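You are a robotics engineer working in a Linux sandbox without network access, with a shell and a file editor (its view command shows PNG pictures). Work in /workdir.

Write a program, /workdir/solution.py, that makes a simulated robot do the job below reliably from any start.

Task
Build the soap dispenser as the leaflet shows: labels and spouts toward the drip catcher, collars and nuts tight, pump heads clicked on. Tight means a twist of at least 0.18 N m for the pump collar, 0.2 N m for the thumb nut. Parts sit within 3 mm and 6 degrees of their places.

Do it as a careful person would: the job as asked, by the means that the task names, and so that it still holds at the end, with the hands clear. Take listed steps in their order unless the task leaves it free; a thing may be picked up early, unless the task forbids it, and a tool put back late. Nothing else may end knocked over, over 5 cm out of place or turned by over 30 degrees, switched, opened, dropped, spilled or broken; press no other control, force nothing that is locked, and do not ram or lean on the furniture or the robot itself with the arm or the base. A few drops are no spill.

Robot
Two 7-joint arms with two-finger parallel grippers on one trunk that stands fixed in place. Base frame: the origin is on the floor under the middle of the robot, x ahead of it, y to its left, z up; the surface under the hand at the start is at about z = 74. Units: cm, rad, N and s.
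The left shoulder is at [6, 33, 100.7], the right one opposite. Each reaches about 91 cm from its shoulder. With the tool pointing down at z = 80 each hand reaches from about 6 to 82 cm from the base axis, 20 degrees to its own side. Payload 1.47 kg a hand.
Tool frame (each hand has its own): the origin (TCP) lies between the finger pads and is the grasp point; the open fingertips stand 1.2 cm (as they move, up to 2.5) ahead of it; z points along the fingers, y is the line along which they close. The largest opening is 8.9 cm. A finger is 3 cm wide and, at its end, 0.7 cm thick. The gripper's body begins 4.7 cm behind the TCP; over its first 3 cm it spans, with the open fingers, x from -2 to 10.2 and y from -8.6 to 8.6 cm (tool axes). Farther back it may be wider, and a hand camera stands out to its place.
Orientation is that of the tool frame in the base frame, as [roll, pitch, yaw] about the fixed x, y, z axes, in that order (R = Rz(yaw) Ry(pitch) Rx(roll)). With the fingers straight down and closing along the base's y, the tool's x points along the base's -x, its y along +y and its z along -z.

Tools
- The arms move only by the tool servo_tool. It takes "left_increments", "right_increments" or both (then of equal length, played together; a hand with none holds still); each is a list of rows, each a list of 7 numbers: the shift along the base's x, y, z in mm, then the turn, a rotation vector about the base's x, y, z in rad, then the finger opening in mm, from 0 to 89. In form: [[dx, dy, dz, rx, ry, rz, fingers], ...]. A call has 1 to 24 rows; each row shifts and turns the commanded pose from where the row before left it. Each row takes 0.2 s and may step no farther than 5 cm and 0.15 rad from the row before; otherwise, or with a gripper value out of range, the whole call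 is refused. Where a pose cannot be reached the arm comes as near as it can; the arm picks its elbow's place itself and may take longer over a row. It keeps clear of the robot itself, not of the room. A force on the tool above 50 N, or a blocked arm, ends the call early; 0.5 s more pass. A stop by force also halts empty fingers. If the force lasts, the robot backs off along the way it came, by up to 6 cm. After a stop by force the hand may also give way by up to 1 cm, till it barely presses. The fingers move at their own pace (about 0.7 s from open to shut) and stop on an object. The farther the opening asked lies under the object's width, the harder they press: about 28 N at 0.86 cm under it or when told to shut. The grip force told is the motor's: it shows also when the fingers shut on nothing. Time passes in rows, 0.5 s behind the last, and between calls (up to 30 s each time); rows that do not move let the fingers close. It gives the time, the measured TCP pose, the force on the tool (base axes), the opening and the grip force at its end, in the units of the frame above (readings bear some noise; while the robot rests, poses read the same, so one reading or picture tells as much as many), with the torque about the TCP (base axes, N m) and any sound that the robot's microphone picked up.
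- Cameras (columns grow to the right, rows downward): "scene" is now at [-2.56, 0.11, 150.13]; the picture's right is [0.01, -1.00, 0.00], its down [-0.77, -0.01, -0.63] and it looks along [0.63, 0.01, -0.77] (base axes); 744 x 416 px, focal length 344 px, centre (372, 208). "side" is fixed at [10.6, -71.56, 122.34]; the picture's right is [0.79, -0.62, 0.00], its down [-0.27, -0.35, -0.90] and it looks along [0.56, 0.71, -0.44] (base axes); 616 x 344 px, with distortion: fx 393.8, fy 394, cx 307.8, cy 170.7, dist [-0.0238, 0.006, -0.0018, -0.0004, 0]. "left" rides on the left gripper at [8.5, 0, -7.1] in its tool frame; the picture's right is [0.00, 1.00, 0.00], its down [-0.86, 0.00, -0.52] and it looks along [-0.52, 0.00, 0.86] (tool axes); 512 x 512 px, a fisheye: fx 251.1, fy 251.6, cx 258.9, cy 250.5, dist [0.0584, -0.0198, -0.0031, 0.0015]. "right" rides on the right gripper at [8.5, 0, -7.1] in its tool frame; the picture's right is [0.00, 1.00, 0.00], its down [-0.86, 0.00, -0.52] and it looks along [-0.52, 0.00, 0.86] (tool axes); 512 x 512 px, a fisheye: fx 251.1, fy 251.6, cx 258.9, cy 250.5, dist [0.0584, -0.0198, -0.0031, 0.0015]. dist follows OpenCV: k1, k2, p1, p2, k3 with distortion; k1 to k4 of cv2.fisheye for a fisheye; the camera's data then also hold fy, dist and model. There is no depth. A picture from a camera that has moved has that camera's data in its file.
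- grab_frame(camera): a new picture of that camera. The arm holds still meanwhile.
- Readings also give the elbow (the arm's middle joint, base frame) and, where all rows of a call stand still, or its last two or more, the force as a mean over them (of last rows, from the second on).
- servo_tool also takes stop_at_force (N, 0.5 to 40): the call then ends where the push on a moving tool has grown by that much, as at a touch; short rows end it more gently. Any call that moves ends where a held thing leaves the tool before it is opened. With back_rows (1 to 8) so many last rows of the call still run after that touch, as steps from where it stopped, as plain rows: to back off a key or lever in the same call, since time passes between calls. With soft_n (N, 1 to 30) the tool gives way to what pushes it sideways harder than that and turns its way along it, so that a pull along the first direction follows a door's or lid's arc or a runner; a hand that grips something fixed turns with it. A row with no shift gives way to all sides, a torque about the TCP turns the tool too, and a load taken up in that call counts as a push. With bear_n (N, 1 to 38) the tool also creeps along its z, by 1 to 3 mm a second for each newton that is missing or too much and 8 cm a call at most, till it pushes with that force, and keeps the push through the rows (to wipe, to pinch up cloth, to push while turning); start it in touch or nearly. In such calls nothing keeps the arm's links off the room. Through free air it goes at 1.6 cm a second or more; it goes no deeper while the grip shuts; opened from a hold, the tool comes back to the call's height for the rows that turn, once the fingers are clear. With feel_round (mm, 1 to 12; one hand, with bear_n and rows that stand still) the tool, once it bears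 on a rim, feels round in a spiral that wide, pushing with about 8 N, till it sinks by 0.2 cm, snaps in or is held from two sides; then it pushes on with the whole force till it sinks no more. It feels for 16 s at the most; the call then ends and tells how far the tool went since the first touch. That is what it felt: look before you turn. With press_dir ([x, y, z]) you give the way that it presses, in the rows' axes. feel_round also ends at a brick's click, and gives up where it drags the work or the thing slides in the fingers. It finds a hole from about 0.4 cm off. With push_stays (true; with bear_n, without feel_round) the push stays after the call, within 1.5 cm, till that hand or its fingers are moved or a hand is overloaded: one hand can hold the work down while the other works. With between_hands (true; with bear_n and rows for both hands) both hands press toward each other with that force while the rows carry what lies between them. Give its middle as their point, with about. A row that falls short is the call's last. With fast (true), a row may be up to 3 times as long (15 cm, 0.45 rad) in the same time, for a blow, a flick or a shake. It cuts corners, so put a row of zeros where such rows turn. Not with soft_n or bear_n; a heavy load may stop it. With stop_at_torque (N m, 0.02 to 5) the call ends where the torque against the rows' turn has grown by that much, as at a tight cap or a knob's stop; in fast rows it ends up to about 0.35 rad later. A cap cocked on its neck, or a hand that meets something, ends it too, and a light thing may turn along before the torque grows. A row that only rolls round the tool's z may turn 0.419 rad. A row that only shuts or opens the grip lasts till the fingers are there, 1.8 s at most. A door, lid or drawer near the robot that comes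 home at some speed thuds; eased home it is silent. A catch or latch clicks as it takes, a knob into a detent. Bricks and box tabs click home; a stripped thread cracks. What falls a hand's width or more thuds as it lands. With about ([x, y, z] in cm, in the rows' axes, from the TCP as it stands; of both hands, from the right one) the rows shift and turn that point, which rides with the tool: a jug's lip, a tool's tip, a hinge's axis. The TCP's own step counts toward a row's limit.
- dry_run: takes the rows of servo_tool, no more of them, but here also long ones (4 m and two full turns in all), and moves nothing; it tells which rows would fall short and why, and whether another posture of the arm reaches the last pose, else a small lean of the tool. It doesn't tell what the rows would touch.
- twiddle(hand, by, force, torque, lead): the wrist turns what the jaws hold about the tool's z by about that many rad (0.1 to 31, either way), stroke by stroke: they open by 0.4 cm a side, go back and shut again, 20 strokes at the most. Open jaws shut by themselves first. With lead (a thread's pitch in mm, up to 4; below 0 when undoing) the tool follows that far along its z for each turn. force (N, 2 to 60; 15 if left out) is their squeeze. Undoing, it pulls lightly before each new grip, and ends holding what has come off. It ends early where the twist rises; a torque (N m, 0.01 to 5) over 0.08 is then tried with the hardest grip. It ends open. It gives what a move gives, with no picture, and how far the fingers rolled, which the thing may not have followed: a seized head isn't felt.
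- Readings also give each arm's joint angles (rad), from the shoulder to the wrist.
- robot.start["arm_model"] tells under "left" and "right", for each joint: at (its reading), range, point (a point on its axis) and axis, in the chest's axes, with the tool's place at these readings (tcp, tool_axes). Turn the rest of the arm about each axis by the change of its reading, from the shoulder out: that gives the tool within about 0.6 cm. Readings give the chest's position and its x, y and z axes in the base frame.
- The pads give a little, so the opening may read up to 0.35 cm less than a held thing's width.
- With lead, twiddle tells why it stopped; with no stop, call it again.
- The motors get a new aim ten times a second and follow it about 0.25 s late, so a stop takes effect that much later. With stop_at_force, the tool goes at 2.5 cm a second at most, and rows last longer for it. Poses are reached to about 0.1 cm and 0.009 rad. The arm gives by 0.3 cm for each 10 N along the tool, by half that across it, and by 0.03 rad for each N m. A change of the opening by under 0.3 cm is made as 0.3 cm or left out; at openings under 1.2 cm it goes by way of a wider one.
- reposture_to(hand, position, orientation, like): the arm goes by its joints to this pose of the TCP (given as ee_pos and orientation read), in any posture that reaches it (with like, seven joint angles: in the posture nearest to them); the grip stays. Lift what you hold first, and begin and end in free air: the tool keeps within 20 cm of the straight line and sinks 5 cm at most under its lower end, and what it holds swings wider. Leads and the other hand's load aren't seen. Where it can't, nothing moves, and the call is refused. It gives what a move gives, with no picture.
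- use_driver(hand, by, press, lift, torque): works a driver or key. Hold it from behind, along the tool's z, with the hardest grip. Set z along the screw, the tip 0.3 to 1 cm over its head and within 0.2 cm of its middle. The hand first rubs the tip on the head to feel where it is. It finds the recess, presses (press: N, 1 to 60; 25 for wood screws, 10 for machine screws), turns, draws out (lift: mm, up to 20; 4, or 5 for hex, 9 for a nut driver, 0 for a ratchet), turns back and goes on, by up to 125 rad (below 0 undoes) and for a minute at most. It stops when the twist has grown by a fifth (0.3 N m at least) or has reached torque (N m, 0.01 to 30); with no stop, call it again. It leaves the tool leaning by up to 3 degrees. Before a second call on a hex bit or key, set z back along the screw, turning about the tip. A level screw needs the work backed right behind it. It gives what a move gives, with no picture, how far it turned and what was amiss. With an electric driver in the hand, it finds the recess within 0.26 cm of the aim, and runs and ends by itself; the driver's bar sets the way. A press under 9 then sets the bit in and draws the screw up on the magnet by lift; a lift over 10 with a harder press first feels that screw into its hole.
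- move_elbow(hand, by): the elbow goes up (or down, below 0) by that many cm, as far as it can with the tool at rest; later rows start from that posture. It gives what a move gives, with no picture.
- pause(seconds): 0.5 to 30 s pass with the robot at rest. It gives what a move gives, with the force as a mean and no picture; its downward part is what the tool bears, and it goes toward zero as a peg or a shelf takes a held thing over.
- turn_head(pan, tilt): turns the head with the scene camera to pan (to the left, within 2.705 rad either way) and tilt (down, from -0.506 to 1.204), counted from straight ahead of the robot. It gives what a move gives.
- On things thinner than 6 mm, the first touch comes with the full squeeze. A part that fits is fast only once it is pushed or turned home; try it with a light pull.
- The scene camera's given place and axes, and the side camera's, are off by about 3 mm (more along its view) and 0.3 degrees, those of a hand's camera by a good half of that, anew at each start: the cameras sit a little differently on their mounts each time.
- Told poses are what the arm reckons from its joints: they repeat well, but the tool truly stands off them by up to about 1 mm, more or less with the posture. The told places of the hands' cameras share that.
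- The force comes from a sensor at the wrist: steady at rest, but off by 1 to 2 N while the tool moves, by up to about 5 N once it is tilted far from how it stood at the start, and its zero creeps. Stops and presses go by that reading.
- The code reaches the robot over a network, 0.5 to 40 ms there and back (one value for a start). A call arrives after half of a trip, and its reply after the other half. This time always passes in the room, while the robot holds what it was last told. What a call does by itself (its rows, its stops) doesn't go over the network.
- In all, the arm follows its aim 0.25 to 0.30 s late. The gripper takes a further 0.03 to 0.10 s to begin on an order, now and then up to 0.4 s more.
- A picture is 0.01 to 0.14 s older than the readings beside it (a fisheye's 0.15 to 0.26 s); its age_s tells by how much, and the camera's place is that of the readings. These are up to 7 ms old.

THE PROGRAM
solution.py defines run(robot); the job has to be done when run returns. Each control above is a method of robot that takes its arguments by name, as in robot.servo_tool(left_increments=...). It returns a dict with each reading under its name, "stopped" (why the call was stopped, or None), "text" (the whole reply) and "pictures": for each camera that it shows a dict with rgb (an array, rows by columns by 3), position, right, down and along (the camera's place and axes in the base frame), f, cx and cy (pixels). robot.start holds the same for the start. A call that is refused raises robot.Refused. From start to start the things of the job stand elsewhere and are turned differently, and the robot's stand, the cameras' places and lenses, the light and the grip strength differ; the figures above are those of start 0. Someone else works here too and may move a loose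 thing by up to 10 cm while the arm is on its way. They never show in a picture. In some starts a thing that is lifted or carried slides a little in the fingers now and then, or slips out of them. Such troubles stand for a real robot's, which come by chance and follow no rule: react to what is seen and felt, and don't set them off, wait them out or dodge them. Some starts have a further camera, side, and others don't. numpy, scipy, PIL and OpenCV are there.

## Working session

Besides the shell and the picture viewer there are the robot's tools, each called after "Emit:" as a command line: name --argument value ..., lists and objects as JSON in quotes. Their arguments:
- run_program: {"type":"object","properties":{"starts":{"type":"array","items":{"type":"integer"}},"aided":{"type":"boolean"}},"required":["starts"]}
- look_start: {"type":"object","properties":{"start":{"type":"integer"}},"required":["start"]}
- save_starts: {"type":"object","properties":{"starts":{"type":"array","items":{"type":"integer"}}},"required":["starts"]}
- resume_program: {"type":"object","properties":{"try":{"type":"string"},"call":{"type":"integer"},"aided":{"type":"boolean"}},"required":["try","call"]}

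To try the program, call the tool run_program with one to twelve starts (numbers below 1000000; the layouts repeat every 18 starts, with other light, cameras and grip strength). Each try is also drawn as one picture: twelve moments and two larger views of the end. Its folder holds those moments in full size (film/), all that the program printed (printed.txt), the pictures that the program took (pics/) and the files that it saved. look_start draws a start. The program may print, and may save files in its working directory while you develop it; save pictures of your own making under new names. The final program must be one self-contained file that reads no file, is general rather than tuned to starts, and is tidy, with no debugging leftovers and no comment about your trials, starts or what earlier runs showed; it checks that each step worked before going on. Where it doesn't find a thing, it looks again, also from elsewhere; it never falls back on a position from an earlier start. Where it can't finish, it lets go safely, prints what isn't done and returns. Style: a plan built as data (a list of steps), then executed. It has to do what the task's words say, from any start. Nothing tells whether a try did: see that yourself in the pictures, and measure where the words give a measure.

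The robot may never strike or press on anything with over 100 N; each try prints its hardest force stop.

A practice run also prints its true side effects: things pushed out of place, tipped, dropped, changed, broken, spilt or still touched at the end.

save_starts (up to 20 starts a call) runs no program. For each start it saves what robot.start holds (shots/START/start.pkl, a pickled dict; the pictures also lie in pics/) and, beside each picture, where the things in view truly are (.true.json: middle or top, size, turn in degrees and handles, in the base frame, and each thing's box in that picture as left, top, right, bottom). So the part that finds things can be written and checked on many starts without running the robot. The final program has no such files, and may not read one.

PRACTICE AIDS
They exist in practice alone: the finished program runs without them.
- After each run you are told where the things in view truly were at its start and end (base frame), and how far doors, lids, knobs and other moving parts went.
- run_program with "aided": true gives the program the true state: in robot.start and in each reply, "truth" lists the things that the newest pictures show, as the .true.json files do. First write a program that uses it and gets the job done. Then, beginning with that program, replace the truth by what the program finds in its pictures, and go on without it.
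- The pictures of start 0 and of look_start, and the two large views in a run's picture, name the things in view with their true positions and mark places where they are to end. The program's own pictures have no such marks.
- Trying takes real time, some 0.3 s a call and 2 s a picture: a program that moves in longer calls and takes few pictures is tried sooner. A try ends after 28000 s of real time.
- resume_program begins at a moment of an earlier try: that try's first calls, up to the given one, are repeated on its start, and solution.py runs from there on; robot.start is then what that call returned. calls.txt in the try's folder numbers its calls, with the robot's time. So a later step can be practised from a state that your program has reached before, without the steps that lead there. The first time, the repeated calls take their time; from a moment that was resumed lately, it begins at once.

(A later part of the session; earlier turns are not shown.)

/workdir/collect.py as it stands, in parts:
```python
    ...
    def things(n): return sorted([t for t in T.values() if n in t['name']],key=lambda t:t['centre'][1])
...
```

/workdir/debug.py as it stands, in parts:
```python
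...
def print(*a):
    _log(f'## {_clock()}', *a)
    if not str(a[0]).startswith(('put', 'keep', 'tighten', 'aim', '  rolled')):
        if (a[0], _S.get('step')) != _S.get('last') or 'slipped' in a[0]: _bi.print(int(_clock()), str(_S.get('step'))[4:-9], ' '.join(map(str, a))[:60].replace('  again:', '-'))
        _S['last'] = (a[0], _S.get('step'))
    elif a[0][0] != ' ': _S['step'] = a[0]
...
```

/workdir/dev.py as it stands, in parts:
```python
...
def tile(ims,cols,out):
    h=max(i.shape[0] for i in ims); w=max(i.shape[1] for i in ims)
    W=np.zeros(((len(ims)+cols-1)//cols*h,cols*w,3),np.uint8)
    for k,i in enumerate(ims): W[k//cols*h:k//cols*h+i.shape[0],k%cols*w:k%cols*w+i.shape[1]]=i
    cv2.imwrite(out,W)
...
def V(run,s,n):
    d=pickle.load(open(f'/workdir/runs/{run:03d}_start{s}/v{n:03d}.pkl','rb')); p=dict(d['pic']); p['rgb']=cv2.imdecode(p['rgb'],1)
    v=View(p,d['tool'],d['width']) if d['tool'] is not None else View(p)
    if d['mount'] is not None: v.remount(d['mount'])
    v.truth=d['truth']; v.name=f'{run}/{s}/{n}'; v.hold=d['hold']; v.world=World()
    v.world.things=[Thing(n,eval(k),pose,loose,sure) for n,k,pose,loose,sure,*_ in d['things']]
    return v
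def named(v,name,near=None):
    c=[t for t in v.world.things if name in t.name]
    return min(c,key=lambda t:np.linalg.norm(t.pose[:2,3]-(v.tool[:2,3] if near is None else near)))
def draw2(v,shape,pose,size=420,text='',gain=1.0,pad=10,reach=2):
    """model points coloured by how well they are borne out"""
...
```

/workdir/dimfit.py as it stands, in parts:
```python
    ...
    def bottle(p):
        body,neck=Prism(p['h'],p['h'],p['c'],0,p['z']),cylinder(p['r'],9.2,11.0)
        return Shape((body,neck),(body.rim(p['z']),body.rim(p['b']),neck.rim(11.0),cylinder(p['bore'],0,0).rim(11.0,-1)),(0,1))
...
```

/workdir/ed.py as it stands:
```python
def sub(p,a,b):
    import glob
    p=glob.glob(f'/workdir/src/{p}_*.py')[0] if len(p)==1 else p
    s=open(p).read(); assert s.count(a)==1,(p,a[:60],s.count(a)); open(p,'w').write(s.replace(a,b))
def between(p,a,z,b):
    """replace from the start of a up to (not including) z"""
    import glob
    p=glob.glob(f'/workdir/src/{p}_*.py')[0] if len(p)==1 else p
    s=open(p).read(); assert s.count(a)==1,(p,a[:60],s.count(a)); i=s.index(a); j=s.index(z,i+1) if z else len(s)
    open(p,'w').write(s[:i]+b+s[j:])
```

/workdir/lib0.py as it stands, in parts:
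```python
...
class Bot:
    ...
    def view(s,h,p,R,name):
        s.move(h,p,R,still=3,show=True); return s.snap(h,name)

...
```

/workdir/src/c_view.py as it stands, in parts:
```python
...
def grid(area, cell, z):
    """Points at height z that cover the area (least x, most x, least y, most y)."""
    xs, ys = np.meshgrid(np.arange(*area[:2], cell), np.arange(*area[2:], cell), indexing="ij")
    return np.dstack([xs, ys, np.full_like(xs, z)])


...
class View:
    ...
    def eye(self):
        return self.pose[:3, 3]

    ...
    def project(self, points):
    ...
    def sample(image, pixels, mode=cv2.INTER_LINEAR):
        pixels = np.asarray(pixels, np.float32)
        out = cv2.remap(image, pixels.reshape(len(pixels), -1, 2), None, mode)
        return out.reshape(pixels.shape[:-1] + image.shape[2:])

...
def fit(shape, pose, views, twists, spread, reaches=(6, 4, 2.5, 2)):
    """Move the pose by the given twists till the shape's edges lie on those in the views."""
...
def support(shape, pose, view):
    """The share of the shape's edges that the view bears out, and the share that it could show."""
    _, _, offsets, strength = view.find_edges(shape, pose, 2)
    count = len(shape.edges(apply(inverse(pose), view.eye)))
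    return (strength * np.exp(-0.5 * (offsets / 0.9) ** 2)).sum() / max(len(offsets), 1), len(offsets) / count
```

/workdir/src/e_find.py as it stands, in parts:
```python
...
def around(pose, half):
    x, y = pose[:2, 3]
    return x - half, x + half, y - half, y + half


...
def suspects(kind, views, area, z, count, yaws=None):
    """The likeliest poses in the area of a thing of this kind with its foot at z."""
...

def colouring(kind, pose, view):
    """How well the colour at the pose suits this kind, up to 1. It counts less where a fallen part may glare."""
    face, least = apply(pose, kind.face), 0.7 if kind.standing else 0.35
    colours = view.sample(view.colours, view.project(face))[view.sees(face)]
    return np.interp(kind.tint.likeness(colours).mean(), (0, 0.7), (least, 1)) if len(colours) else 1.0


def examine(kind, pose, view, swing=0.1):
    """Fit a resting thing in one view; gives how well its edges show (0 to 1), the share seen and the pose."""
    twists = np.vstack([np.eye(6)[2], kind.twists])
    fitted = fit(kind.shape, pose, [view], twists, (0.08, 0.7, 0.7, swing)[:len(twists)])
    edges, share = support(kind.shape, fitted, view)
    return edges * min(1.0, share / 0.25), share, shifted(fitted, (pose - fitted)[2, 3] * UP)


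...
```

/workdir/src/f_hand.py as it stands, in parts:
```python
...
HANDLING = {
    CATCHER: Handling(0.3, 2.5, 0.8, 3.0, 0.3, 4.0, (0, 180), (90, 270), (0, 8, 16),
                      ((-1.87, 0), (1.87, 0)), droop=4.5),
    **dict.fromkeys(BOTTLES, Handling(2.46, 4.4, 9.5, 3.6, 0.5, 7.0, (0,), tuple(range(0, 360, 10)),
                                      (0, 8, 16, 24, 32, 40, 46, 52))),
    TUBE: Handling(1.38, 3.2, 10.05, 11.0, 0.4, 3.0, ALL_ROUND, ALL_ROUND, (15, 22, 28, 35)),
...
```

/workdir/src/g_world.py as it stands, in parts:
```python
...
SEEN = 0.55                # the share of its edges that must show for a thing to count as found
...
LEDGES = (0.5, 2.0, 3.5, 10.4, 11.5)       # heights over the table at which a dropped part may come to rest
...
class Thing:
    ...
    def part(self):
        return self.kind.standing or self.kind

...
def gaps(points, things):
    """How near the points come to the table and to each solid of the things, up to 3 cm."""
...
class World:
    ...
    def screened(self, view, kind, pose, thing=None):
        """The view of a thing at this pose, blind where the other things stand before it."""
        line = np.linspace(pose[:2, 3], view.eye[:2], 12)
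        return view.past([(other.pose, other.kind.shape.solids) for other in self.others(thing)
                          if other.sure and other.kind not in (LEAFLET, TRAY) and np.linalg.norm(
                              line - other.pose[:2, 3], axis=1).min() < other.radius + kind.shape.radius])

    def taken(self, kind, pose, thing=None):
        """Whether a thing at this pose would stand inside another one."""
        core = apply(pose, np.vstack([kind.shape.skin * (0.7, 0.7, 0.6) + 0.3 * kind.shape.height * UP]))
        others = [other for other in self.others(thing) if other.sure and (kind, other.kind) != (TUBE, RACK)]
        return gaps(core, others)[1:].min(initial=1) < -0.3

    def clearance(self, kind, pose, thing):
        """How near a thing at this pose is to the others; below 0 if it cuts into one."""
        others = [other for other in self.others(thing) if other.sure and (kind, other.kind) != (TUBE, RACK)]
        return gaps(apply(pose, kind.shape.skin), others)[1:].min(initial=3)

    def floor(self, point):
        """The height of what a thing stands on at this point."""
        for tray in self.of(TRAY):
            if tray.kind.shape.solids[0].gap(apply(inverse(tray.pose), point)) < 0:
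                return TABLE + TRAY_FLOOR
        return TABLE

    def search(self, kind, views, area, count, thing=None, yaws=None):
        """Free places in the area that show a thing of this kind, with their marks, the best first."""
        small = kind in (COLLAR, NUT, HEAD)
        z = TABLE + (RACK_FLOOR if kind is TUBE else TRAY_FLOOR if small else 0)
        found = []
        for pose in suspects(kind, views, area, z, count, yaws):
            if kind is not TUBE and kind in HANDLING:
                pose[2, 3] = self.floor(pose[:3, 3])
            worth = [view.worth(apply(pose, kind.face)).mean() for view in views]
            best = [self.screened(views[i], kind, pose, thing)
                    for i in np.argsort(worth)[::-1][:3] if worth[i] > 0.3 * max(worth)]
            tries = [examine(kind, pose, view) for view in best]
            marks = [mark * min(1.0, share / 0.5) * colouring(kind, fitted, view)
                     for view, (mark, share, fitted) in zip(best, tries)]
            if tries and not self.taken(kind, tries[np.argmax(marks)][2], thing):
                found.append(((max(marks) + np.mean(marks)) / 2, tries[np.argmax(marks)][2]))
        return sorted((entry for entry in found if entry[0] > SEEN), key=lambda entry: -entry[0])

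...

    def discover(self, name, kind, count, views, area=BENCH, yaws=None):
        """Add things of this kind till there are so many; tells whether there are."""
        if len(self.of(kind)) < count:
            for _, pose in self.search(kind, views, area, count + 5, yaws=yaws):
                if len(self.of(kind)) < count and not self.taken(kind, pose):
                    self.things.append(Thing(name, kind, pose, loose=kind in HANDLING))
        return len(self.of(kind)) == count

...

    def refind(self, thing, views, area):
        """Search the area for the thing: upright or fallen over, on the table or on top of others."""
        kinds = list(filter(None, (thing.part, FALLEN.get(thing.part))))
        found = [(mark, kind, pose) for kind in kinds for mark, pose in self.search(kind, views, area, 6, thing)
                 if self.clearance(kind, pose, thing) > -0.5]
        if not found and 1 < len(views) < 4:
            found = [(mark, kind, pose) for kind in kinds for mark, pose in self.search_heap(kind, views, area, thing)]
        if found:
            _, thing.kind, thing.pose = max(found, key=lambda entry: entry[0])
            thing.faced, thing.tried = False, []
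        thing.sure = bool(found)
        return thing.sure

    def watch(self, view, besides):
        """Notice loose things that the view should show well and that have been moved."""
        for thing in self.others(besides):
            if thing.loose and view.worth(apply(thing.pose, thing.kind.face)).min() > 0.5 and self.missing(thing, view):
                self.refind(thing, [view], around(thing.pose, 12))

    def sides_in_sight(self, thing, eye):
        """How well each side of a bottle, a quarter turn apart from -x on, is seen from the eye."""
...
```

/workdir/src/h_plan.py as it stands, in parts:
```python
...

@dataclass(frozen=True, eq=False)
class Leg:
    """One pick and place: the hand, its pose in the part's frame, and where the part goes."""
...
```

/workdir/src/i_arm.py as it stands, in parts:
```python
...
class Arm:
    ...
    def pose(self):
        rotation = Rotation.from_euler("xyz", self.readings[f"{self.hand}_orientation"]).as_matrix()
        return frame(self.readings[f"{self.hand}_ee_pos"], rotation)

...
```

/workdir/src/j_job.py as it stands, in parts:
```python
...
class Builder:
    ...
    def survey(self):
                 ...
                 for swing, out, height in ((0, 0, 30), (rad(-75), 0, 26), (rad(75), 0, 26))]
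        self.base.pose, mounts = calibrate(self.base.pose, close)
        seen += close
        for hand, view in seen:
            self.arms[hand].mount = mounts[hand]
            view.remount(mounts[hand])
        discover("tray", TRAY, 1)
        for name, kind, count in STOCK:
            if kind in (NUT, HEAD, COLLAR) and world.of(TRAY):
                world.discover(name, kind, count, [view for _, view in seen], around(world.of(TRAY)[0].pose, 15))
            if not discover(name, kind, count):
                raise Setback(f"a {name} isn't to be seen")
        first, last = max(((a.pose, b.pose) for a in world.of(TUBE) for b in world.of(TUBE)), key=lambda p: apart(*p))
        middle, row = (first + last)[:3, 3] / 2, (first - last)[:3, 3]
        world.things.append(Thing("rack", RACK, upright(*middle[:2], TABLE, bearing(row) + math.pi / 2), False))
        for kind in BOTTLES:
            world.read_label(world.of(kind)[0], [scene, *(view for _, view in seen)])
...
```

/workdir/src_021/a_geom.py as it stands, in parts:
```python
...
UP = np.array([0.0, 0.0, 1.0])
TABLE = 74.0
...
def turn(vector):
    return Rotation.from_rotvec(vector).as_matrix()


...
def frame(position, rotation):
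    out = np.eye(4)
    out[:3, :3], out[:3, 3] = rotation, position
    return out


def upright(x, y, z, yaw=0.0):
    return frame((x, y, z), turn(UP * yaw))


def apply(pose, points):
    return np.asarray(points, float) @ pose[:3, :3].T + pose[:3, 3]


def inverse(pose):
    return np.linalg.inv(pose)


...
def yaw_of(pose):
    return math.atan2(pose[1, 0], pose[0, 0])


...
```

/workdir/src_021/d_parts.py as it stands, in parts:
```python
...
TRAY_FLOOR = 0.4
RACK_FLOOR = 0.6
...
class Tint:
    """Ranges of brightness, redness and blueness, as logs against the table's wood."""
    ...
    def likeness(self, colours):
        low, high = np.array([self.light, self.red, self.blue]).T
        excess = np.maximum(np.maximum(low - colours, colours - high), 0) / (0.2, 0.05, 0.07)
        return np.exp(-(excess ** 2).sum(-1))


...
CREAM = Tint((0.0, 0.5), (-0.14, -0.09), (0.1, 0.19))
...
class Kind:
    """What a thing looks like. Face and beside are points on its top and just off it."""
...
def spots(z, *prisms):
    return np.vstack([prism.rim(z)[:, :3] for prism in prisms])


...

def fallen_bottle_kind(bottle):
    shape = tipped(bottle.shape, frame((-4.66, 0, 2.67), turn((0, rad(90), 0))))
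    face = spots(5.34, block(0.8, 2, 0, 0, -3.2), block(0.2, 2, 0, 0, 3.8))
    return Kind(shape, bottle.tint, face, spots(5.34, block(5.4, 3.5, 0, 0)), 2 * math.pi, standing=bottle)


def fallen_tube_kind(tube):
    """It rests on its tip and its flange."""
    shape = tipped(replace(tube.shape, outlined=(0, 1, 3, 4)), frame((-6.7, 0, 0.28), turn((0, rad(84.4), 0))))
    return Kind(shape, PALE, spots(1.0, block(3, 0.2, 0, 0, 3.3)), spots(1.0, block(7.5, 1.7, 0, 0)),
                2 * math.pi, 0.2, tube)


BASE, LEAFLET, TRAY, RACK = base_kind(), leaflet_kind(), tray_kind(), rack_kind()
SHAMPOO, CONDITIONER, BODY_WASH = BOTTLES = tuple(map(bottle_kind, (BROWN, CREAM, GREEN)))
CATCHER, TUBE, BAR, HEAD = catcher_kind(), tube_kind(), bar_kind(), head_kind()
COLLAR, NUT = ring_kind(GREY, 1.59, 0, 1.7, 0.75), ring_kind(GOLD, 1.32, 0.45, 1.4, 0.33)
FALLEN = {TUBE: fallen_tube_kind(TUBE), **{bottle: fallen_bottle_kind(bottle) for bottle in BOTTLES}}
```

View /workdir/v/a.png

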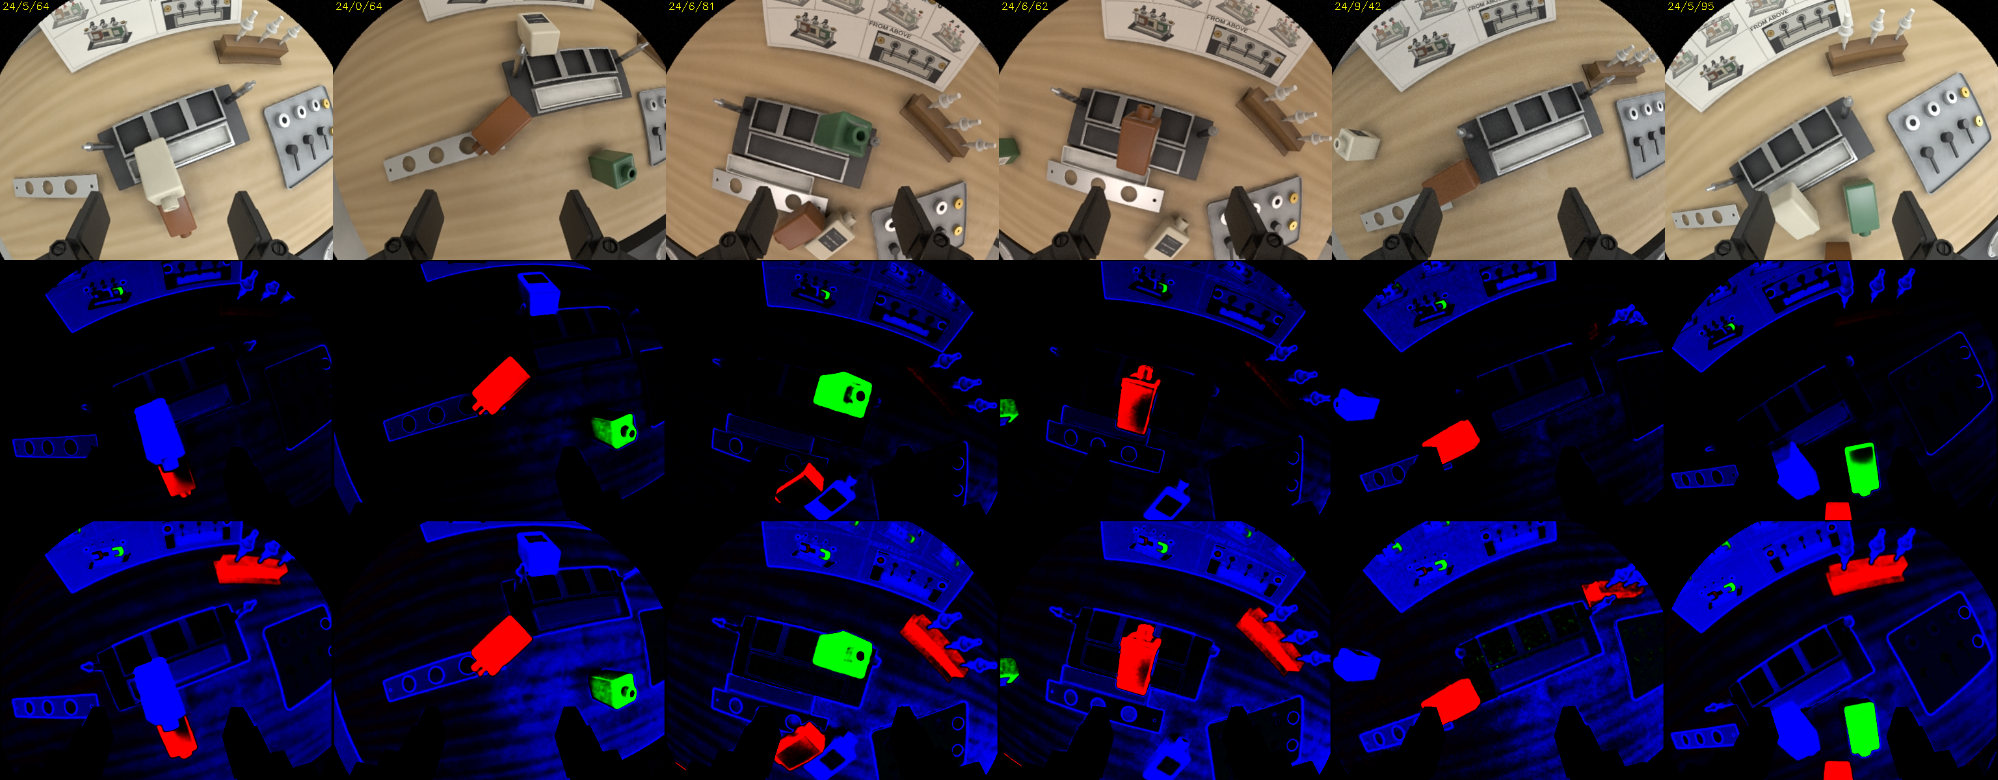

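```bash
cd /workdir; cp -r src src_024; cat src/a_geom.py; cat > t2.py <<'E'
from dev import *
import re
from scipy.ndimage import gaussian_filter
def cover(shape, spin, place, eye, rays):
    """For each pose (turns and places), which of the rays from the eye meet the boxes round the shape's solids."""
    start = np.einsum("nji,nj->ni", spin, eye - place).astype(np.float32)[:, :, None]
    pace = 1 / (spin.transpose(0, 2, 1).astype(np.float32) @ rays.T.astype(np.float32) + 1e-9)
    met = False
    for solid in shape.solids:
        skin = solid.skin()
        low, high = ((end.astype(np.float32)[:, None] - start) * pace for end in (skin.min(0), skin.max(0)))
        met = met | (np.minimum(low, high).max(1) < np.maximum(low, high).min(1))
    return met

def tumbled(kind, views, area, count=2):
    masks = [cv2.GaussianBlur(kind.tint.likeness(cv2.GaussianBlur(view.colours, (0, 0), 1)), (0, 0), 1.5) - 0.45 for view in views]
    def hue(points):
        return [view.sample(mask * view.clear, view.project(points)) for view, mask in zip(views, masks)]
    cells = np.stack([grid(area, 1.0, TABLE + z) for z in range(17)])
    bulk = gaussian_filter(np.sort(hue(cells), 0)[:2].mean(0), 1.7)
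    chance, centre, poses = np.random.default_rng(0), 0.45 * kind.shape.height * UP, []
    for _ in range(count):
        seed = cells[np.unravel_index(bulk.argmax(), bulk.shape)]
        bulk[np.linalg.norm(cells - seed, axis=-1) < 7] = -1
        sheets = [apply(frame(seed, view.pose[:3, :3] @ Rotation.align_vectors([(seed - view.eye) @ view.pose[:3, :3]], [UP])[0].as_matrix()), grid((-9, 9, -9, 9), 0.6, 0).reshape(-1, 3)) for view in views]
        gains = [view.sample(mask * view.clear, view.project(sheet)) for view, mask, sheet in zip(views, masks, sheets)]
        def merit(spin, middle):
            return sum(cover(kind.shape, spin, middle - spin @ centre, view.eye, sheet - view.eye) @ gain for view, sheet, gain in zip(views, sheets, gains))
        spin, middle = Rotation.random(600, chance).as_matrix(), seed + chance.normal(0, 0.7, (600, 3))
        best = np.argsort(-merit(spin, middle))[:10]
        spin, middle = spin[best], middle[best]
        for step in np.geomspace(1.0, 0.1, 22):
            noise = chance.normal(0, step, (10, 16, 6)); noise[:, 0] = 0
            spins = Rotation.from_rotvec(0.25 * noise[..., 3:].reshape(-1, 3)).as_matrix().reshape(10, 16, 3, 3) @ spin[:, None]
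            middles = middle[:, None] + 0.8 * noise[..., :3]
            m = merit(spins.reshape(-1, 3, 3), middles.reshape(-1, 3)).reshape(10, 16)
            best = np.arange(10), m.argmax(1)
            spin, middle = spins[best], middles[best]
        o = np.argsort(-m.max(1))
        poses += [(m.max(1)[i], frame(middle[i] - spin[i] @ centre, spin[i])) for i in o[:5]]
    return poses
CASES=[(24,5,(35,36,37),'shampoo'),(24,5,(57,58,59),'cond'),(24,0,(63,64,65),'cond'),(24,6,(35,36,37),'shampoo'),(24,6,(62,63,64),'cond'),(24,6,(81,82,83),'wash'),(24,6,(81,82,83),'shampoo'),(24,6,(62,63,64),'shampoo')]
if __name__=='__main__':
  for r,s,ns,name in CASES:
    vs=[V(r,s,n) for n in ns]; K={'shampoo':SHAMPOO,'cond':CONDITIONER,'wash':BODY_WASH}[name]
    T=[t for v in vs for t in v.truth if name in t['name'] and 'bottle' in t['name']][-1]
    print(s,ns,name,T['centre'],T['tilt'],T['yaw'],[round(v.eye[2]) for v in vs]); t0=time.time()
    area=(T['centre'][0]-20,T['centre'][0]+25,T['centre'][1]-25,T['centre'][1]+20)
    P=tumbled(K,vs,area); t1=time.time()-t0
    for m,p in P:
        q=fit(K.shape,p,vs,np.eye(6),[1.5]*3+[0.3]*3,(6,4,3,2,2)); e,sh=np.transpose([support(K.shape,q,v) for v in vs])
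        f=lambda p:f'{apply(p,(0,0,5.48)).round(1)} t{math.degrees(math.acos(p[2,2])):.0f}'
        if m>0.5*P[0][0]: print(f'   {m:.0f}',f(p),'->',f(q),f'{np.average(e,weights=sh+1e-6):.2f}')
    print('  ',round(t1,1),'s')
E
python t2.py
```

```text
import copy
import math
from contextlib import suppress
from dataclasses import dataclass, field, replace
from functools import cache, cached_property
from itertools import product

import cv2
import numpy as np
from scipy.spatial.transform import Rotation

rad = math.radians
UP = np.array([0.0, 0.0, 1.0])
TABLE = 74.0
BENCH = (22.0, 102.0, -72.0, 72.0)


# ---------------------------------------------------------------- frames

def turn(vector):
    return Rotation.from_rotvec(vector).as_matrix()


def turn_between(new, old):
    return Rotation.from_matrix(new[:3, :3] @ old[:3, :3].T).as_rotvec()


def frame(position, rotation):
    out = np.eye(4)
    out[:3, :3], out[:3, 3] = rotation, position
    return out


def upright(x, y, z, yaw=0.0):
    return frame((x, y, z), turn(UP * yaw))


def apply(pose, points):
    return np.asarray(points, float) @ pose[:3, :3].T + pose[:3, 3]


def inverse(pose):
    return np.linalg.inv(pose)


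def moved(pose, twist):
    """The pose shifted by twist[:3] and turned about its own origin by twist[3:]."""
    return frame(pose[:3, 3] + twist[:3], turn(twist[3:]) @ pose[:3, :3])


def shifted(poses, shift):
    out = np.array(poses)
    out[..., :3, 3] += shift
    return out


def yaw_of(pose):
    return math.atan2(pose[1, 0], pose[0, 0])


def heading(angle):
    return np.array([math.cos(angle), math.sin(angle), 0.0])


def bearing(vector):
    return math.atan2(vector[1], vector[0])


def wrap(angle, period=2 * math.pi):
    return (angle + period / 2) % period - period / 2


def apart(a, b):
    """The level distance between two poses."""
    return math.hypot(*(a[:2, 3] - b[:2, 3]))
5 (35, 36, 37) shampoo [63.6, 14.5, 79.9] 90 -88.0 [94, 107, 107]
   0.6 s
5 (57, 58, 59) cond [64.7, 6.6, 82.7] 0 -88.0 [96, 107, 107]
   106 [64.7  6.3 82.7] t10 -> [64.7  6.3 82.8] t10 0.51
   106 [64.9  6.2 82.8] t12 -> [65.   6.3 82.6] t12 0.45
   106 [65.   6.  82.4] t12 -> [65.1  6.3 82.5] t12 0.45
   105 [65.   6.1 82.8] t13 -> [65.1  6.3 82.6] t12 0.45
   105 [65.6  5.8 81. ] t163 -> [65.2  6.  81.3] t168 0.69
   171 [64.6  6.2 82.6] t10 -> [64.7  6.3 82.8] t10 0.50
   168 [64.7  5.8 80.6] t171 -> [64.5  6.  81.1] t171 0.62
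   165 [65.8  5.9 81.4] t163 -> [65.7  6.  81.4] t163 0.56
   156 [66.   5.5 80.4] t159 -> [65.7  6.  81.3] t163 0.55
   152 [64.9  5.3 79.9] t167 -> [64.5  6.  81. ] t171 0.62
   0.6 s
0 (63, 64, 65) cond [77.8, 6.5, 78.0] 116 -93.0 [89, 107, 107]
   111 [77.1  3.6 76.8] t126 -> [76.9  4.1 76.9] t128 0.35
   110 [76.2  4.3 77.7] t53 -> [75.7  4.9 78.1] t51 0.20
   109 [76.7  4.2 77. ] t53 -> [76.1  5.3 77.5] t50 0.20
   106 [77.3  4.  77.2] t123 -> [77.1  4.5 77.2] t125 0.35
   103 [77.   3.7 76.4] t54 -> [76.7  4.2 76.7] t44 0.18
   80 [76.1  4.5 77.8] t131 -> [76.7  4.7 77.1] t130 0.34
   79 [75.4  5.2 78.6] t52 -> [75.   6.3 79.3] t48 0.26
   79 [75.1  5.4 79.2] t49 -> [74.6  6.1 79.9] t44 0.21
   78 [74.8  5.7 79.7] t48 -> [74.6  6.  80. ] t45 0.22
   78 [75.8  5.1 78.2] t51 -> [75.1  6.2 79.2] t48 0.25
   0.6 s
6 (35, 36, 37) shampoo [47.2, -4.9, 77.7] 98 -92.0 [89, 107, 107]
   0.7 s
6 (62, 63, 64) cond [42.8, -22.6, 76.7] 90 -109.0 [107, 107, 107]
   43 [ 40.5 -22.4  78.1] t119 -> [ 40.2 -22.5  77.7] t125 0.40
   0.6 s
6 (81, 82, 83) wash [65.0, -17.8, 81.6] 24 -90.0 [107, 107, 107]
   199 [ 64.9 -17.8  81.4] t22 -> [ 64.9 -17.8  81.7] t24 0.82
   199 [ 65.  -17.2  79.8] t158 -> [ 64.6 -16.9  80.4] t152 0.68
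   199 [ 65.1 -17.7  81.1] t21 -> [ 64.9 -17.8  81.7] t24 0.82
   198 [ 65.1 -17.1  80.2] t157 -> [ 64.6 -16.9  80.4] t152 0.68
   198 [ 65.  -17.1  80.1] t158 -> [ 64.8 -17.1  80.2] t156 0.82
   128 [ 65.  -17.7  81.2] t22 -> [ 64.9 -17.8  81.7] t24 0.81
   128 [ 65.  -17.7  81.3] t25 -> [ 64.6 -17.6  81.7] t26 0.64
   128 [ 65.1 -17.8  81.5] t21 -> [ 64.9 -17.8  81.7] t24 0.82
   128 [ 65.1 -17.9  80.9] t21 -> [ 64.9 -17.8  81.7] t24 0.82
   127 [ 65.1 -17.2  80.3] t156 -> [ 64.8 -17.1  80.2] t156 0.82
   0.7 s
6 (81, 82, 83) shampoo [45.1, -14.1, 77.3] 96 -177.0 [107, 107, 107]
   0.6 s
6 (62, 63, 64) shampoo [61.1, -12.0, 79.8] 66 0.0 [107, 107, 107]
   48 [ 60.4 -10.4  76.9] t159 -> [ 60.5 -11.1  77.5] t161 0.21
   48 [ 59.8 -10.8  76.9] t158 -> [ 59.9 -11.1  77.2] t159 0.22
   47 [ 60.  -10.5  77.7] t29 -> [ 60.  -10.9  77.9] t29 0.16
   47 [ 60.6 -11.1  78.9] t25 -> [ 60.3 -11.5  78.9] t29 0.18
   46 [ 60.2 -11.   78.9] t26 -> [ 60.4 -11.3  78.7] t23 0.20
   0.8 s
```

```bash
cd /workdir; cat > p1.py <<'E'
from ed import *
sub('a','from scipy.spatial.transform import Rotation','from scipy.ndimage import gaussian_filter\nfrom scipy.spatial.transform import Rotation')
sub('b','''@dataclass(frozen=True, eq=False)
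class Shape:''','''def meets(solids, poses, eye, rays):
    """By pose of the solids and ray from the eye: whether the ray meets the box round one of them."""
    back = inverse(poses)
    start = (back[:, :3] @ np.r_[eye, 1])[..., None].astype(np.float32)
    pace = 1 / (back[:, :3, :3].astype(np.float32) @ rays.T.astype(np.float32) + 1e-9)
    out = False
    for skin in (solid.skin().astype(np.float32) for solid in solids):
        one, other = ((end[:, None] - start) * pace for end in (skin.min(0), skin.max(0)))
        out = out | (np.minimum(one, other).max(1) < np.maximum(one, other).min(1))
    return out


@dataclass(frozen=True, eq=False)
class Shape:''')
sub('d','''def fallen_bottle_kind(bottle):
''','''def fallen_bottle_kind(bottle, tint):
''')
sub('d','Kind(shape, bottle.tint, face, spots(5.34','Kind(shape, tint, face, spots(5.34')
sub('d','''GOLD = ''','''GLARING = (Tint((-1.5, 0.1), (0.12, 0.5), (-0.5, 0.05)), replace(CREAM, light=(-0.4, 0.7)),     # the same, lying
           Tint((-1.5, 0.2), (-0.8, -0.29), (-0.1, 0.25)))
GOLD = ''')
sub('d','''FALLEN = {TUBE: fallen_tube_kind(TUBE), **{bottle: fallen_bottle_kind(bottle) for bottle in BOTTLES}}''',
'''FALLEN = {TUBE: fallen_tube_kind(TUBE), **dict(zip(BOTTLES, map(fallen_bottle_kind, BOTTLES, GLARING)))}''')
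sub('e','''def colouring(''','''def tumbled(bottle, views, area):
    """Kinds and poses, at any tilt, in which a bottle's outline takes in the most of its colour in the views."""
    fallen, chance, found = FALLEN[bottle], np.random.default_rng(0), []
    masks = [(fallen.tint.likeness(cv2.GaussianBlur(view.colours, (0, 0), 1)) - 0.4) * view.clear for view in views]
    cells = np.stack([grid(area, 1.0, TABLE + z) for z in range(17)])
    hues = [view.sample(mask, view.project(cells)) for view, mask in zip(views, masks)]
    bulk = gaussian_filter(np.sort(hues, 0)[:-1].mean(0), 1.7)

    def merit(poses, seed):
        total = 0
        for view, mask in zip(views, masks):
            across = np.linalg.svd([seed - view.eye])[2][[1, 2, 0]]
            sheet = seed + grid((-9, 9, -9, 9), 0.6, 0).reshape(-1, 3) @ across
            total += (meets(fallen.shape.solids, poses.reshape(-1, 4, 4), view.eye, sheet - view.eye)
                      @ view.sample(mask, view.project(sheet)))
        return total.reshape(poses.shape[:-2])

    for _ in range(3):
        seed = cells[np.unravel_index(bulk.argmax(), bulk.shape)]
        bulk[np.linalg.norm(cells - seed, axis=-1) < 7] = -1
        swarm = np.array([[upright(*seed - 2.67 * UP, yaw)] for yaw in np.radians(range(0, 360, 15))])
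        for step in np.geomspace(2.0, 0.1, 30):
            twists = chance.normal(0, step, (len(swarm), 16, 6)) * (0.6, 0.6, 0.6, 0.25, 0.25, 0.15)
            swarm = np.concatenate([swarm, swarm @ jolts(twists, 2.67 * UP)], 1)
            swarm = swarm[np.arange(len(swarm)), merit(swarm, seed).argmax(1), None]
        marks = merit(swarm[:, 0], seed)
        found += [(marks[i], swarm[i, 0] @ fallen.attitude) for i in np.argsort(-marks)[:12]]
    return [posture(bottle, pose) for mark, pose in found if mark > 0.5 * max(found, key=lambda f: f[0])[0]]


def posture(bottle, pose):
    """Whether a bottle at this pose counts as standing or as fallen, and its pose as such."""
    lying = [pose @ upright(0, 0, 0, side * math.pi / 2) @ inverse(FALLEN[bottle].attitude) for side in range(4)]
    return max([(bottle, pose), *((FALLEN[bottle], other) for other in lying)], key=lambda entry: entry[1][2, 2])


def colouring(''')
sub('a','''def shifted(poses''','''def jolts(twists, centre):
    """For each twist, the move that shifts by its first half and turns about the centre by its second."""
    out = np.tile(np.eye(4), twists.shape[:-1] + (1, 1))
    out[..., :3, :3] = turn(twists[..., 3:].reshape(-1, 3)).reshape(twists.shape[:-1] + (3, 3))
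    out[..., :3, 3] = twists[..., :3] + centre - out[..., :3, :3] @ centre
    return out


def shifted(poses''')
between('e','''    """How well the colour at the pose''','''    colours = view''','''    """How well the colour at the pose suits this kind, up to 1. It counts less where a fallen part may glare."""
    face, least = apply(pose, kind.face), 0.55 if kind.standing else 0.35
''')
between('g','''    def clearance(''','''    def floor(''','''    def clearance(self, kind, pose, thing):
        """How near a thing at this pose is to the others, its own holder aside; below 0 if it cuts into one."""
        holder = RACK if kind is TUBE else TRAY if kind in SMALL else None
        others = [other for other in self.others(thing) if other.sure and other.kind is not holder]
        return gaps(apply(pose, kind.shape.skin), others)[1:].min(initial=3)

''')
between('g','''    def search(self''','''    def discover(''','''    def best_views(self, views, kind, pose, thing):
        worth = [view.worth(apply(pose, kind.face)).mean() for view in views]
        return [self.screened(views[i], kind, pose, thing)
                for i in np.argsort(worth)[::-1][:3] if worth[i] > 0.3 * max(worth)]

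    def search(self, kind, views, area, count, thing=None, yaws=None):
        """Free places in the area that show a thing of this kind, with their marks, the best first."""
        z = TABLE + (RACK_FLOOR if kind is TUBE else TRAY_FLOOR if kind in SMALL else 0)
        found = []
        for pose in suspects(kind, views, area, z, count, yaws):
            if kind is not TUBE and kind in HANDLING:
                pose[2, 3] = self.floor(pose[:3, 3])
            best = self.best_views(views, kind, pose, thing)
            tries = [examine(kind, pose, view) for view in best]
            marks = [mark * min(1.0, share / 0.5) * colouring(kind, fitted, view)
                     for view, (mark, share, fitted) in zip(best, tries)]
            if tries and not self.taken(kind, tries[np.argmax(marks)][2], thing):
                found.append(((max(marks) + np.mean(marks)) / 2, tries[np.argmax(marks)][2]))
        return sorted((entry for entry in found if entry[0] > SEEN), key=lambda entry: -entry[0])

    def fit_on_heap(self, kind, pose, views, thing):
        """Fit a thing that rests on or against others, level or not; gives its mark, its kind and its pose."""
        views = self.best_views(views, kind, pose, thing)
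        if len(views) < 2:
            return 0, kind, pose
        pose = fit(kind.shape, pose, views, np.eye(6), [1.5] * 3 + [0.3] * 3, (12, 9, 6, 4, 3, 2, 2))
        edges, shares = np.transpose([support(kind.shape, pose, view) for view in views])
        if np.sort(shares)[-2] < 0.3 or pose[2, 2] < 0.6 or not -2.2 < self.clearance(kind, pose, thing) < 0.9:
            return 0, kind, pose
        mark = np.average(edges, weights=shares) * max(colouring(kind, pose, view) for view in views)
        level = upright(*pose[:2, 3], self.floor(pose[:3, 3]), yaw_of(pose))
        flat = np.abs(apply(pose, kind.shape.skin) - apply(level, kind.shape.skin))[:, 2].max() < 0.35
        return mark + 0.1, kind, level if flat else pose

''')
between('g','''    def refind(''','''    def watch(''','''    def refind(self, thing, views, area):
        """Search the area for the thing: upright or fallen over, on the table or on top of others."""
        kinds = list(filter(None, (thing.part, FALLEN.get(thing.part))))
        level = [(mark, kind, pose) for kind in kinds for mark, pose in self.search(kind, views, area, 6, thing)]
        found = [(mark, kind, pose) for mark, kind, pose in level if self.clearance(kind, pose, thing) > 0.6]
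        if len(views) > 1 and not any(mark > 0.75 for mark, *_ in found):
            guesses = [(thing.kind, thing.pose), *(entry[1:] for entry in level)]
            if len(views) <= 3 and thing.part in BOTTLES:
                guesses += tumbled(thing.part, views, area)
            elif len(views) <= 3:
                guesses += [(kind, pose) for kind in kinds for ledge in LEDGES
                            for pose in suspects(kind, views, area, TABLE + ledge, 3)]
            found += [self.fit_on_heap(kind, pose, views, thing) for kind, pose in guesses]
        mark, kind, pose = max(found, key=lambda entry: entry[0], default=(0, None, None))
        thing.sure = mark > SEEN
        if thing.sure:
            thing.kind, thing.pose, thing.faced, thing.tried = kind, pose, False, []
        return thing.sure

''')
sub('d','''FALLEN = {TUBE''','''SMALL = (COLLAR, NUT, HEAD)
FALLEN = {TUBE''')
sub('j','if kind in (NUT, HEAD, COLLAR) and','if kind in SMALL and')
E
python p1.py; cat > t3.py <<'E'
from dev import *
import re
CASES=[(24,5,(36,37),'shampoo'),(24,5,(58,59),'cond'),(24,0,(64,65),'cond'),(24,6,(36,37),'shampoo'),(24,6,(62,63,64),'cond'),(24,6,(81,82,83),'wash'),(24,6,(62,63,64),'shampoo'),(24,5,(21,22),'catcher'),(24,5,(26,27),'catcher')]
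for r,s,ns,name in CASES:
    vs=[V(r,s,n) for n in ns]; w=vs[-1].world
    T=[t for v in vs for t in v.truth if name in t['name']][-1]
    try: th=[t for t in w.things if name in t.name][0]
    except IndexError: th=Thing(name,{'shampoo':SHAMPOO}[name],upright(60,-10,74)); w.things.append(th)
    th.sure=False; t0=time.time()
    ok=w.refind(th,vs,around(th.pose,24)); p=th.pose@th.kind.attitude
    print(s,ns,name,T['centre'],T['tilt'],'->',ok,'F'*bool(th.kind.standing),apply(p,(0,0,th.part.shape.height/2)).round(1),f't{math.degrees(math.acos(min(1,p[2,2]))):.0f}',round(time.time()-t0,1),'s')
E
python t3.py
```

```text
5 (36, 37) shampoo [63.6, 14.5, 79.9] 90 -> True F [63.4 14.5 80. ] t91 9.4 s
5 (58, 59) cond [64.7, 6.6, 82.7] 0 -> True  [64.6  6.7 82.8] t0 8.8 s
0 (64, 65) cond [77.8, 6.5, 78.0] 116 -> False F [60.1 19.3 76.7] t90 7.5 s
6 (36, 37) shampoo [47.2, -4.9, 77.7] 98 -> True F [47.2 -4.9 77.8] t97 8.9 s
6 (62, 63, 64) cond [42.8, -22.6, 76.7] 90 -> True F [ 42.5 -22.5  76.7] t90 15.9 s
6 (81, 82, 83) wash [65.0, -17.8, 81.6] 24 -> True  [ 64.9 -17.8  81.7] t24 12.6 s
6 (62, 63, 64) shampoo [61.1, -12.0, 79.8] 66 -> True F [ 61. -12.  80.] t67 16.9 s
5 (21, 22) catcher [58.9, 14.0, 76.4] 2 -> True  [58.8 14.  76.4] t2 5.6 s
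5 (26, 27) catcher [58.1, 7.0, 76.6] 0 -> True  [58.1  7.  76.7] t4 4.9 s
```

```bash
cd /workdir; cat > t4.py <<'E'
from dev import *
vs=[V(24,0,n) for n in (64,65)]; w=vs[-1].world; th=named(vs[-1],'cond'); th.sure=False
G=tumbled(CONDITIONER,vs,around(th.pose,24)); f=lambda k,p:f'{apply(p@k.attitude,(0,0,5.48)).round(1)} t{math.degrees(math.acos((p@k.attitude)[2,2])):.0f}'
R=[]
for k,p in G:
    bv=w.best_views(vs,k,p,th); q=fit(k.shape,p,bv,np.eye(6),[1.5]*3+[0.3]*3,(12,9,6,4,3,2,2)); e,sh=np.transpose([support(k.shape,q,v) for v in bv])
    R.append((np.average(e,weights=sh+1e-6),k,q,p,sh,w.clearance(k,q,th)))
R.sort(key=lambda r:-r[0])
for m,k,q,p,sh,c in R[:8]: print(f'{m:.2f}',f(k,p),f(k,q),sh,round(c,1))
m,k,q,p,sh,c=R[0]
tile([draw2(v,k.shape,x,pad=30) for x in (p,q) for v in vs],4,'v/a.png')
E
python t4.py
```

```text
0.59 [76.9  4.5 77.1] t128 [77.1  4.7 76.1] t133 [1.] -0.5
0.59 [74.7  5.9 79. ] t139 [74.7  6.4 79.3] t140 [0.926] -0.3
0.55 [76.7  4.4 77. ] t130 [77.   4.8 76.4] t134 [1.] -0.4
0.49 [75.6  5.1 77.5] t141 [75.2  5.9 78.4] t139 [0.907] -0.3
0.49 [76.1  5.  78. ] t131 [76.2  5.4 77.7] t131 [1.] -0.1
0.49 [76.   4.9 78.3] t129 [76.2  5.5 77.8] t132 [1.] -0.2
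0.49 [76.2  5.1 77.8] t132 [76.2  5.4 77.6] t131 [1.] -0.1
0.49 [76.3  5.  77.7] t132 [76.3  5.4 77.6] t131 [1.] -0.1
```

View /workdir/v/a.png

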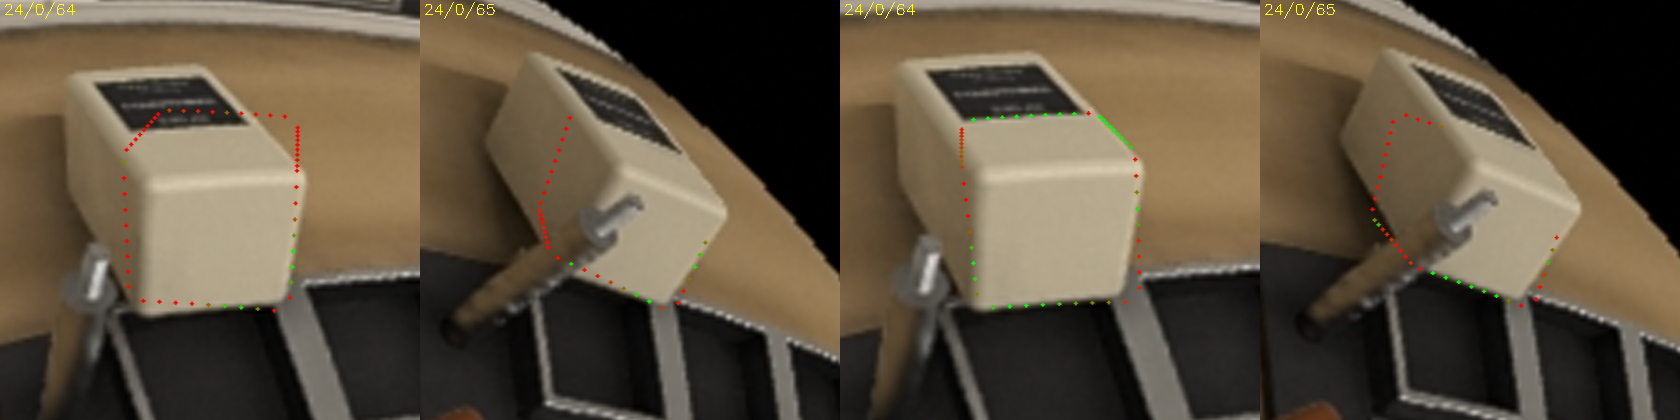

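```bash
cd /workdir; cat > p2.py <<'E'
from ed import *
sub('a','from scipy.ndimage import gaussian_filter','from scipy.ndimage import binary_closing, binary_fill_holes, gaussian_filter')
sub('e','''    masks = [(fallen.tint.likeness(cv2.GaussianBlur(view.colours, (0, 0), 1)) - 0.4) * view.clear for view in views]
''','''    masks = [fallen.tint.likeness(cv2.GaussianBlur(view.colours, (0, 0), 1)) for view in views]
    masks = [(np.maximum(mask, 0.8 * binary_fill_holes(binary_closing(mask > 0.7, iterations=4))) - 0.35) * view.clear
             for view, mask in zip(views, masks)]
''')
E
python p2.py; python t4.py; python t3.py
```

```text
0.82 [77.7  6.  77.9] t117 [77.7  6.5 77.6] t120 [0.981] 0.0
0.80 [78.1  5.5 77.5] t112 [78.   6.3 77.1] t119 [0.981] -0.3
0.65 [79.1  4.7 76.1] t108 [79.2  5.5 75.5] t115 [0.815] -0.4
0.58 [59.1 35.1 73.6] t84 [59.  35.2 72.5] t84 [0.293 0.313] -0.4
0.54 [76.   5.4 77.9] t148 [76.   6.  78.1] t142 [0.796] -0.6
0.51 [59.1 35.2 73.7] t79 [59.1 35.5 72.3] t77 [0.323 0.333] -0.4
0.48 [59.  35.9 74.8] t82 [59.  35.7 73. ] t79 [0.394 0.404] -0.4
0.45 [59.1 33.1 74.3] t84 [59.  32.9 72.6] t89 [0.569 0.39 ] -0.2
5 (36, 37) shampoo [63.6, 14.5, 79.9] 90 -> True F [63.4 14.5 80. ] t91 9.4 s
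5 (58, 59) cond [64.7, 6.6, 82.7] 0 -> True  [64.6  6.7 82.8] t0 7.6 s
0 (64, 65) cond [77.8, 6.5, 78.0] 116 -> False F [60.1 19.3 76.7] t90 7.3 s
6 (36, 37) shampoo [47.2, -4.9, 77.7] 98 -> True F [47.1 -4.9 77.8] t97 9.0 s
6 (62, 63, 64) cond [42.8, -22.6, 76.7] 90 -> True F [ 42.5 -22.5  76.7] t90 12.8 s
6 (81, 82, 83) wash [65.0, -17.8, 81.6] 24 -> True  [ 64.9 -17.8  81.7] t24 11.4 s
6 (62, 63, 64) shampoo [61.1, -12.0, 79.8] 66 -> True F [ 61. -12.  80.] t67 15.6 s
5 (21, 22) catcher [58.9, 14.0, 76.4] 2 -> True  [58.8 14.  76.4] t2 5.1 s
5 (26, 27) catcher [58.1, 7.0, 76.6] 0 -> True  [58.1  7.  76.7] t4 5.1 s
```

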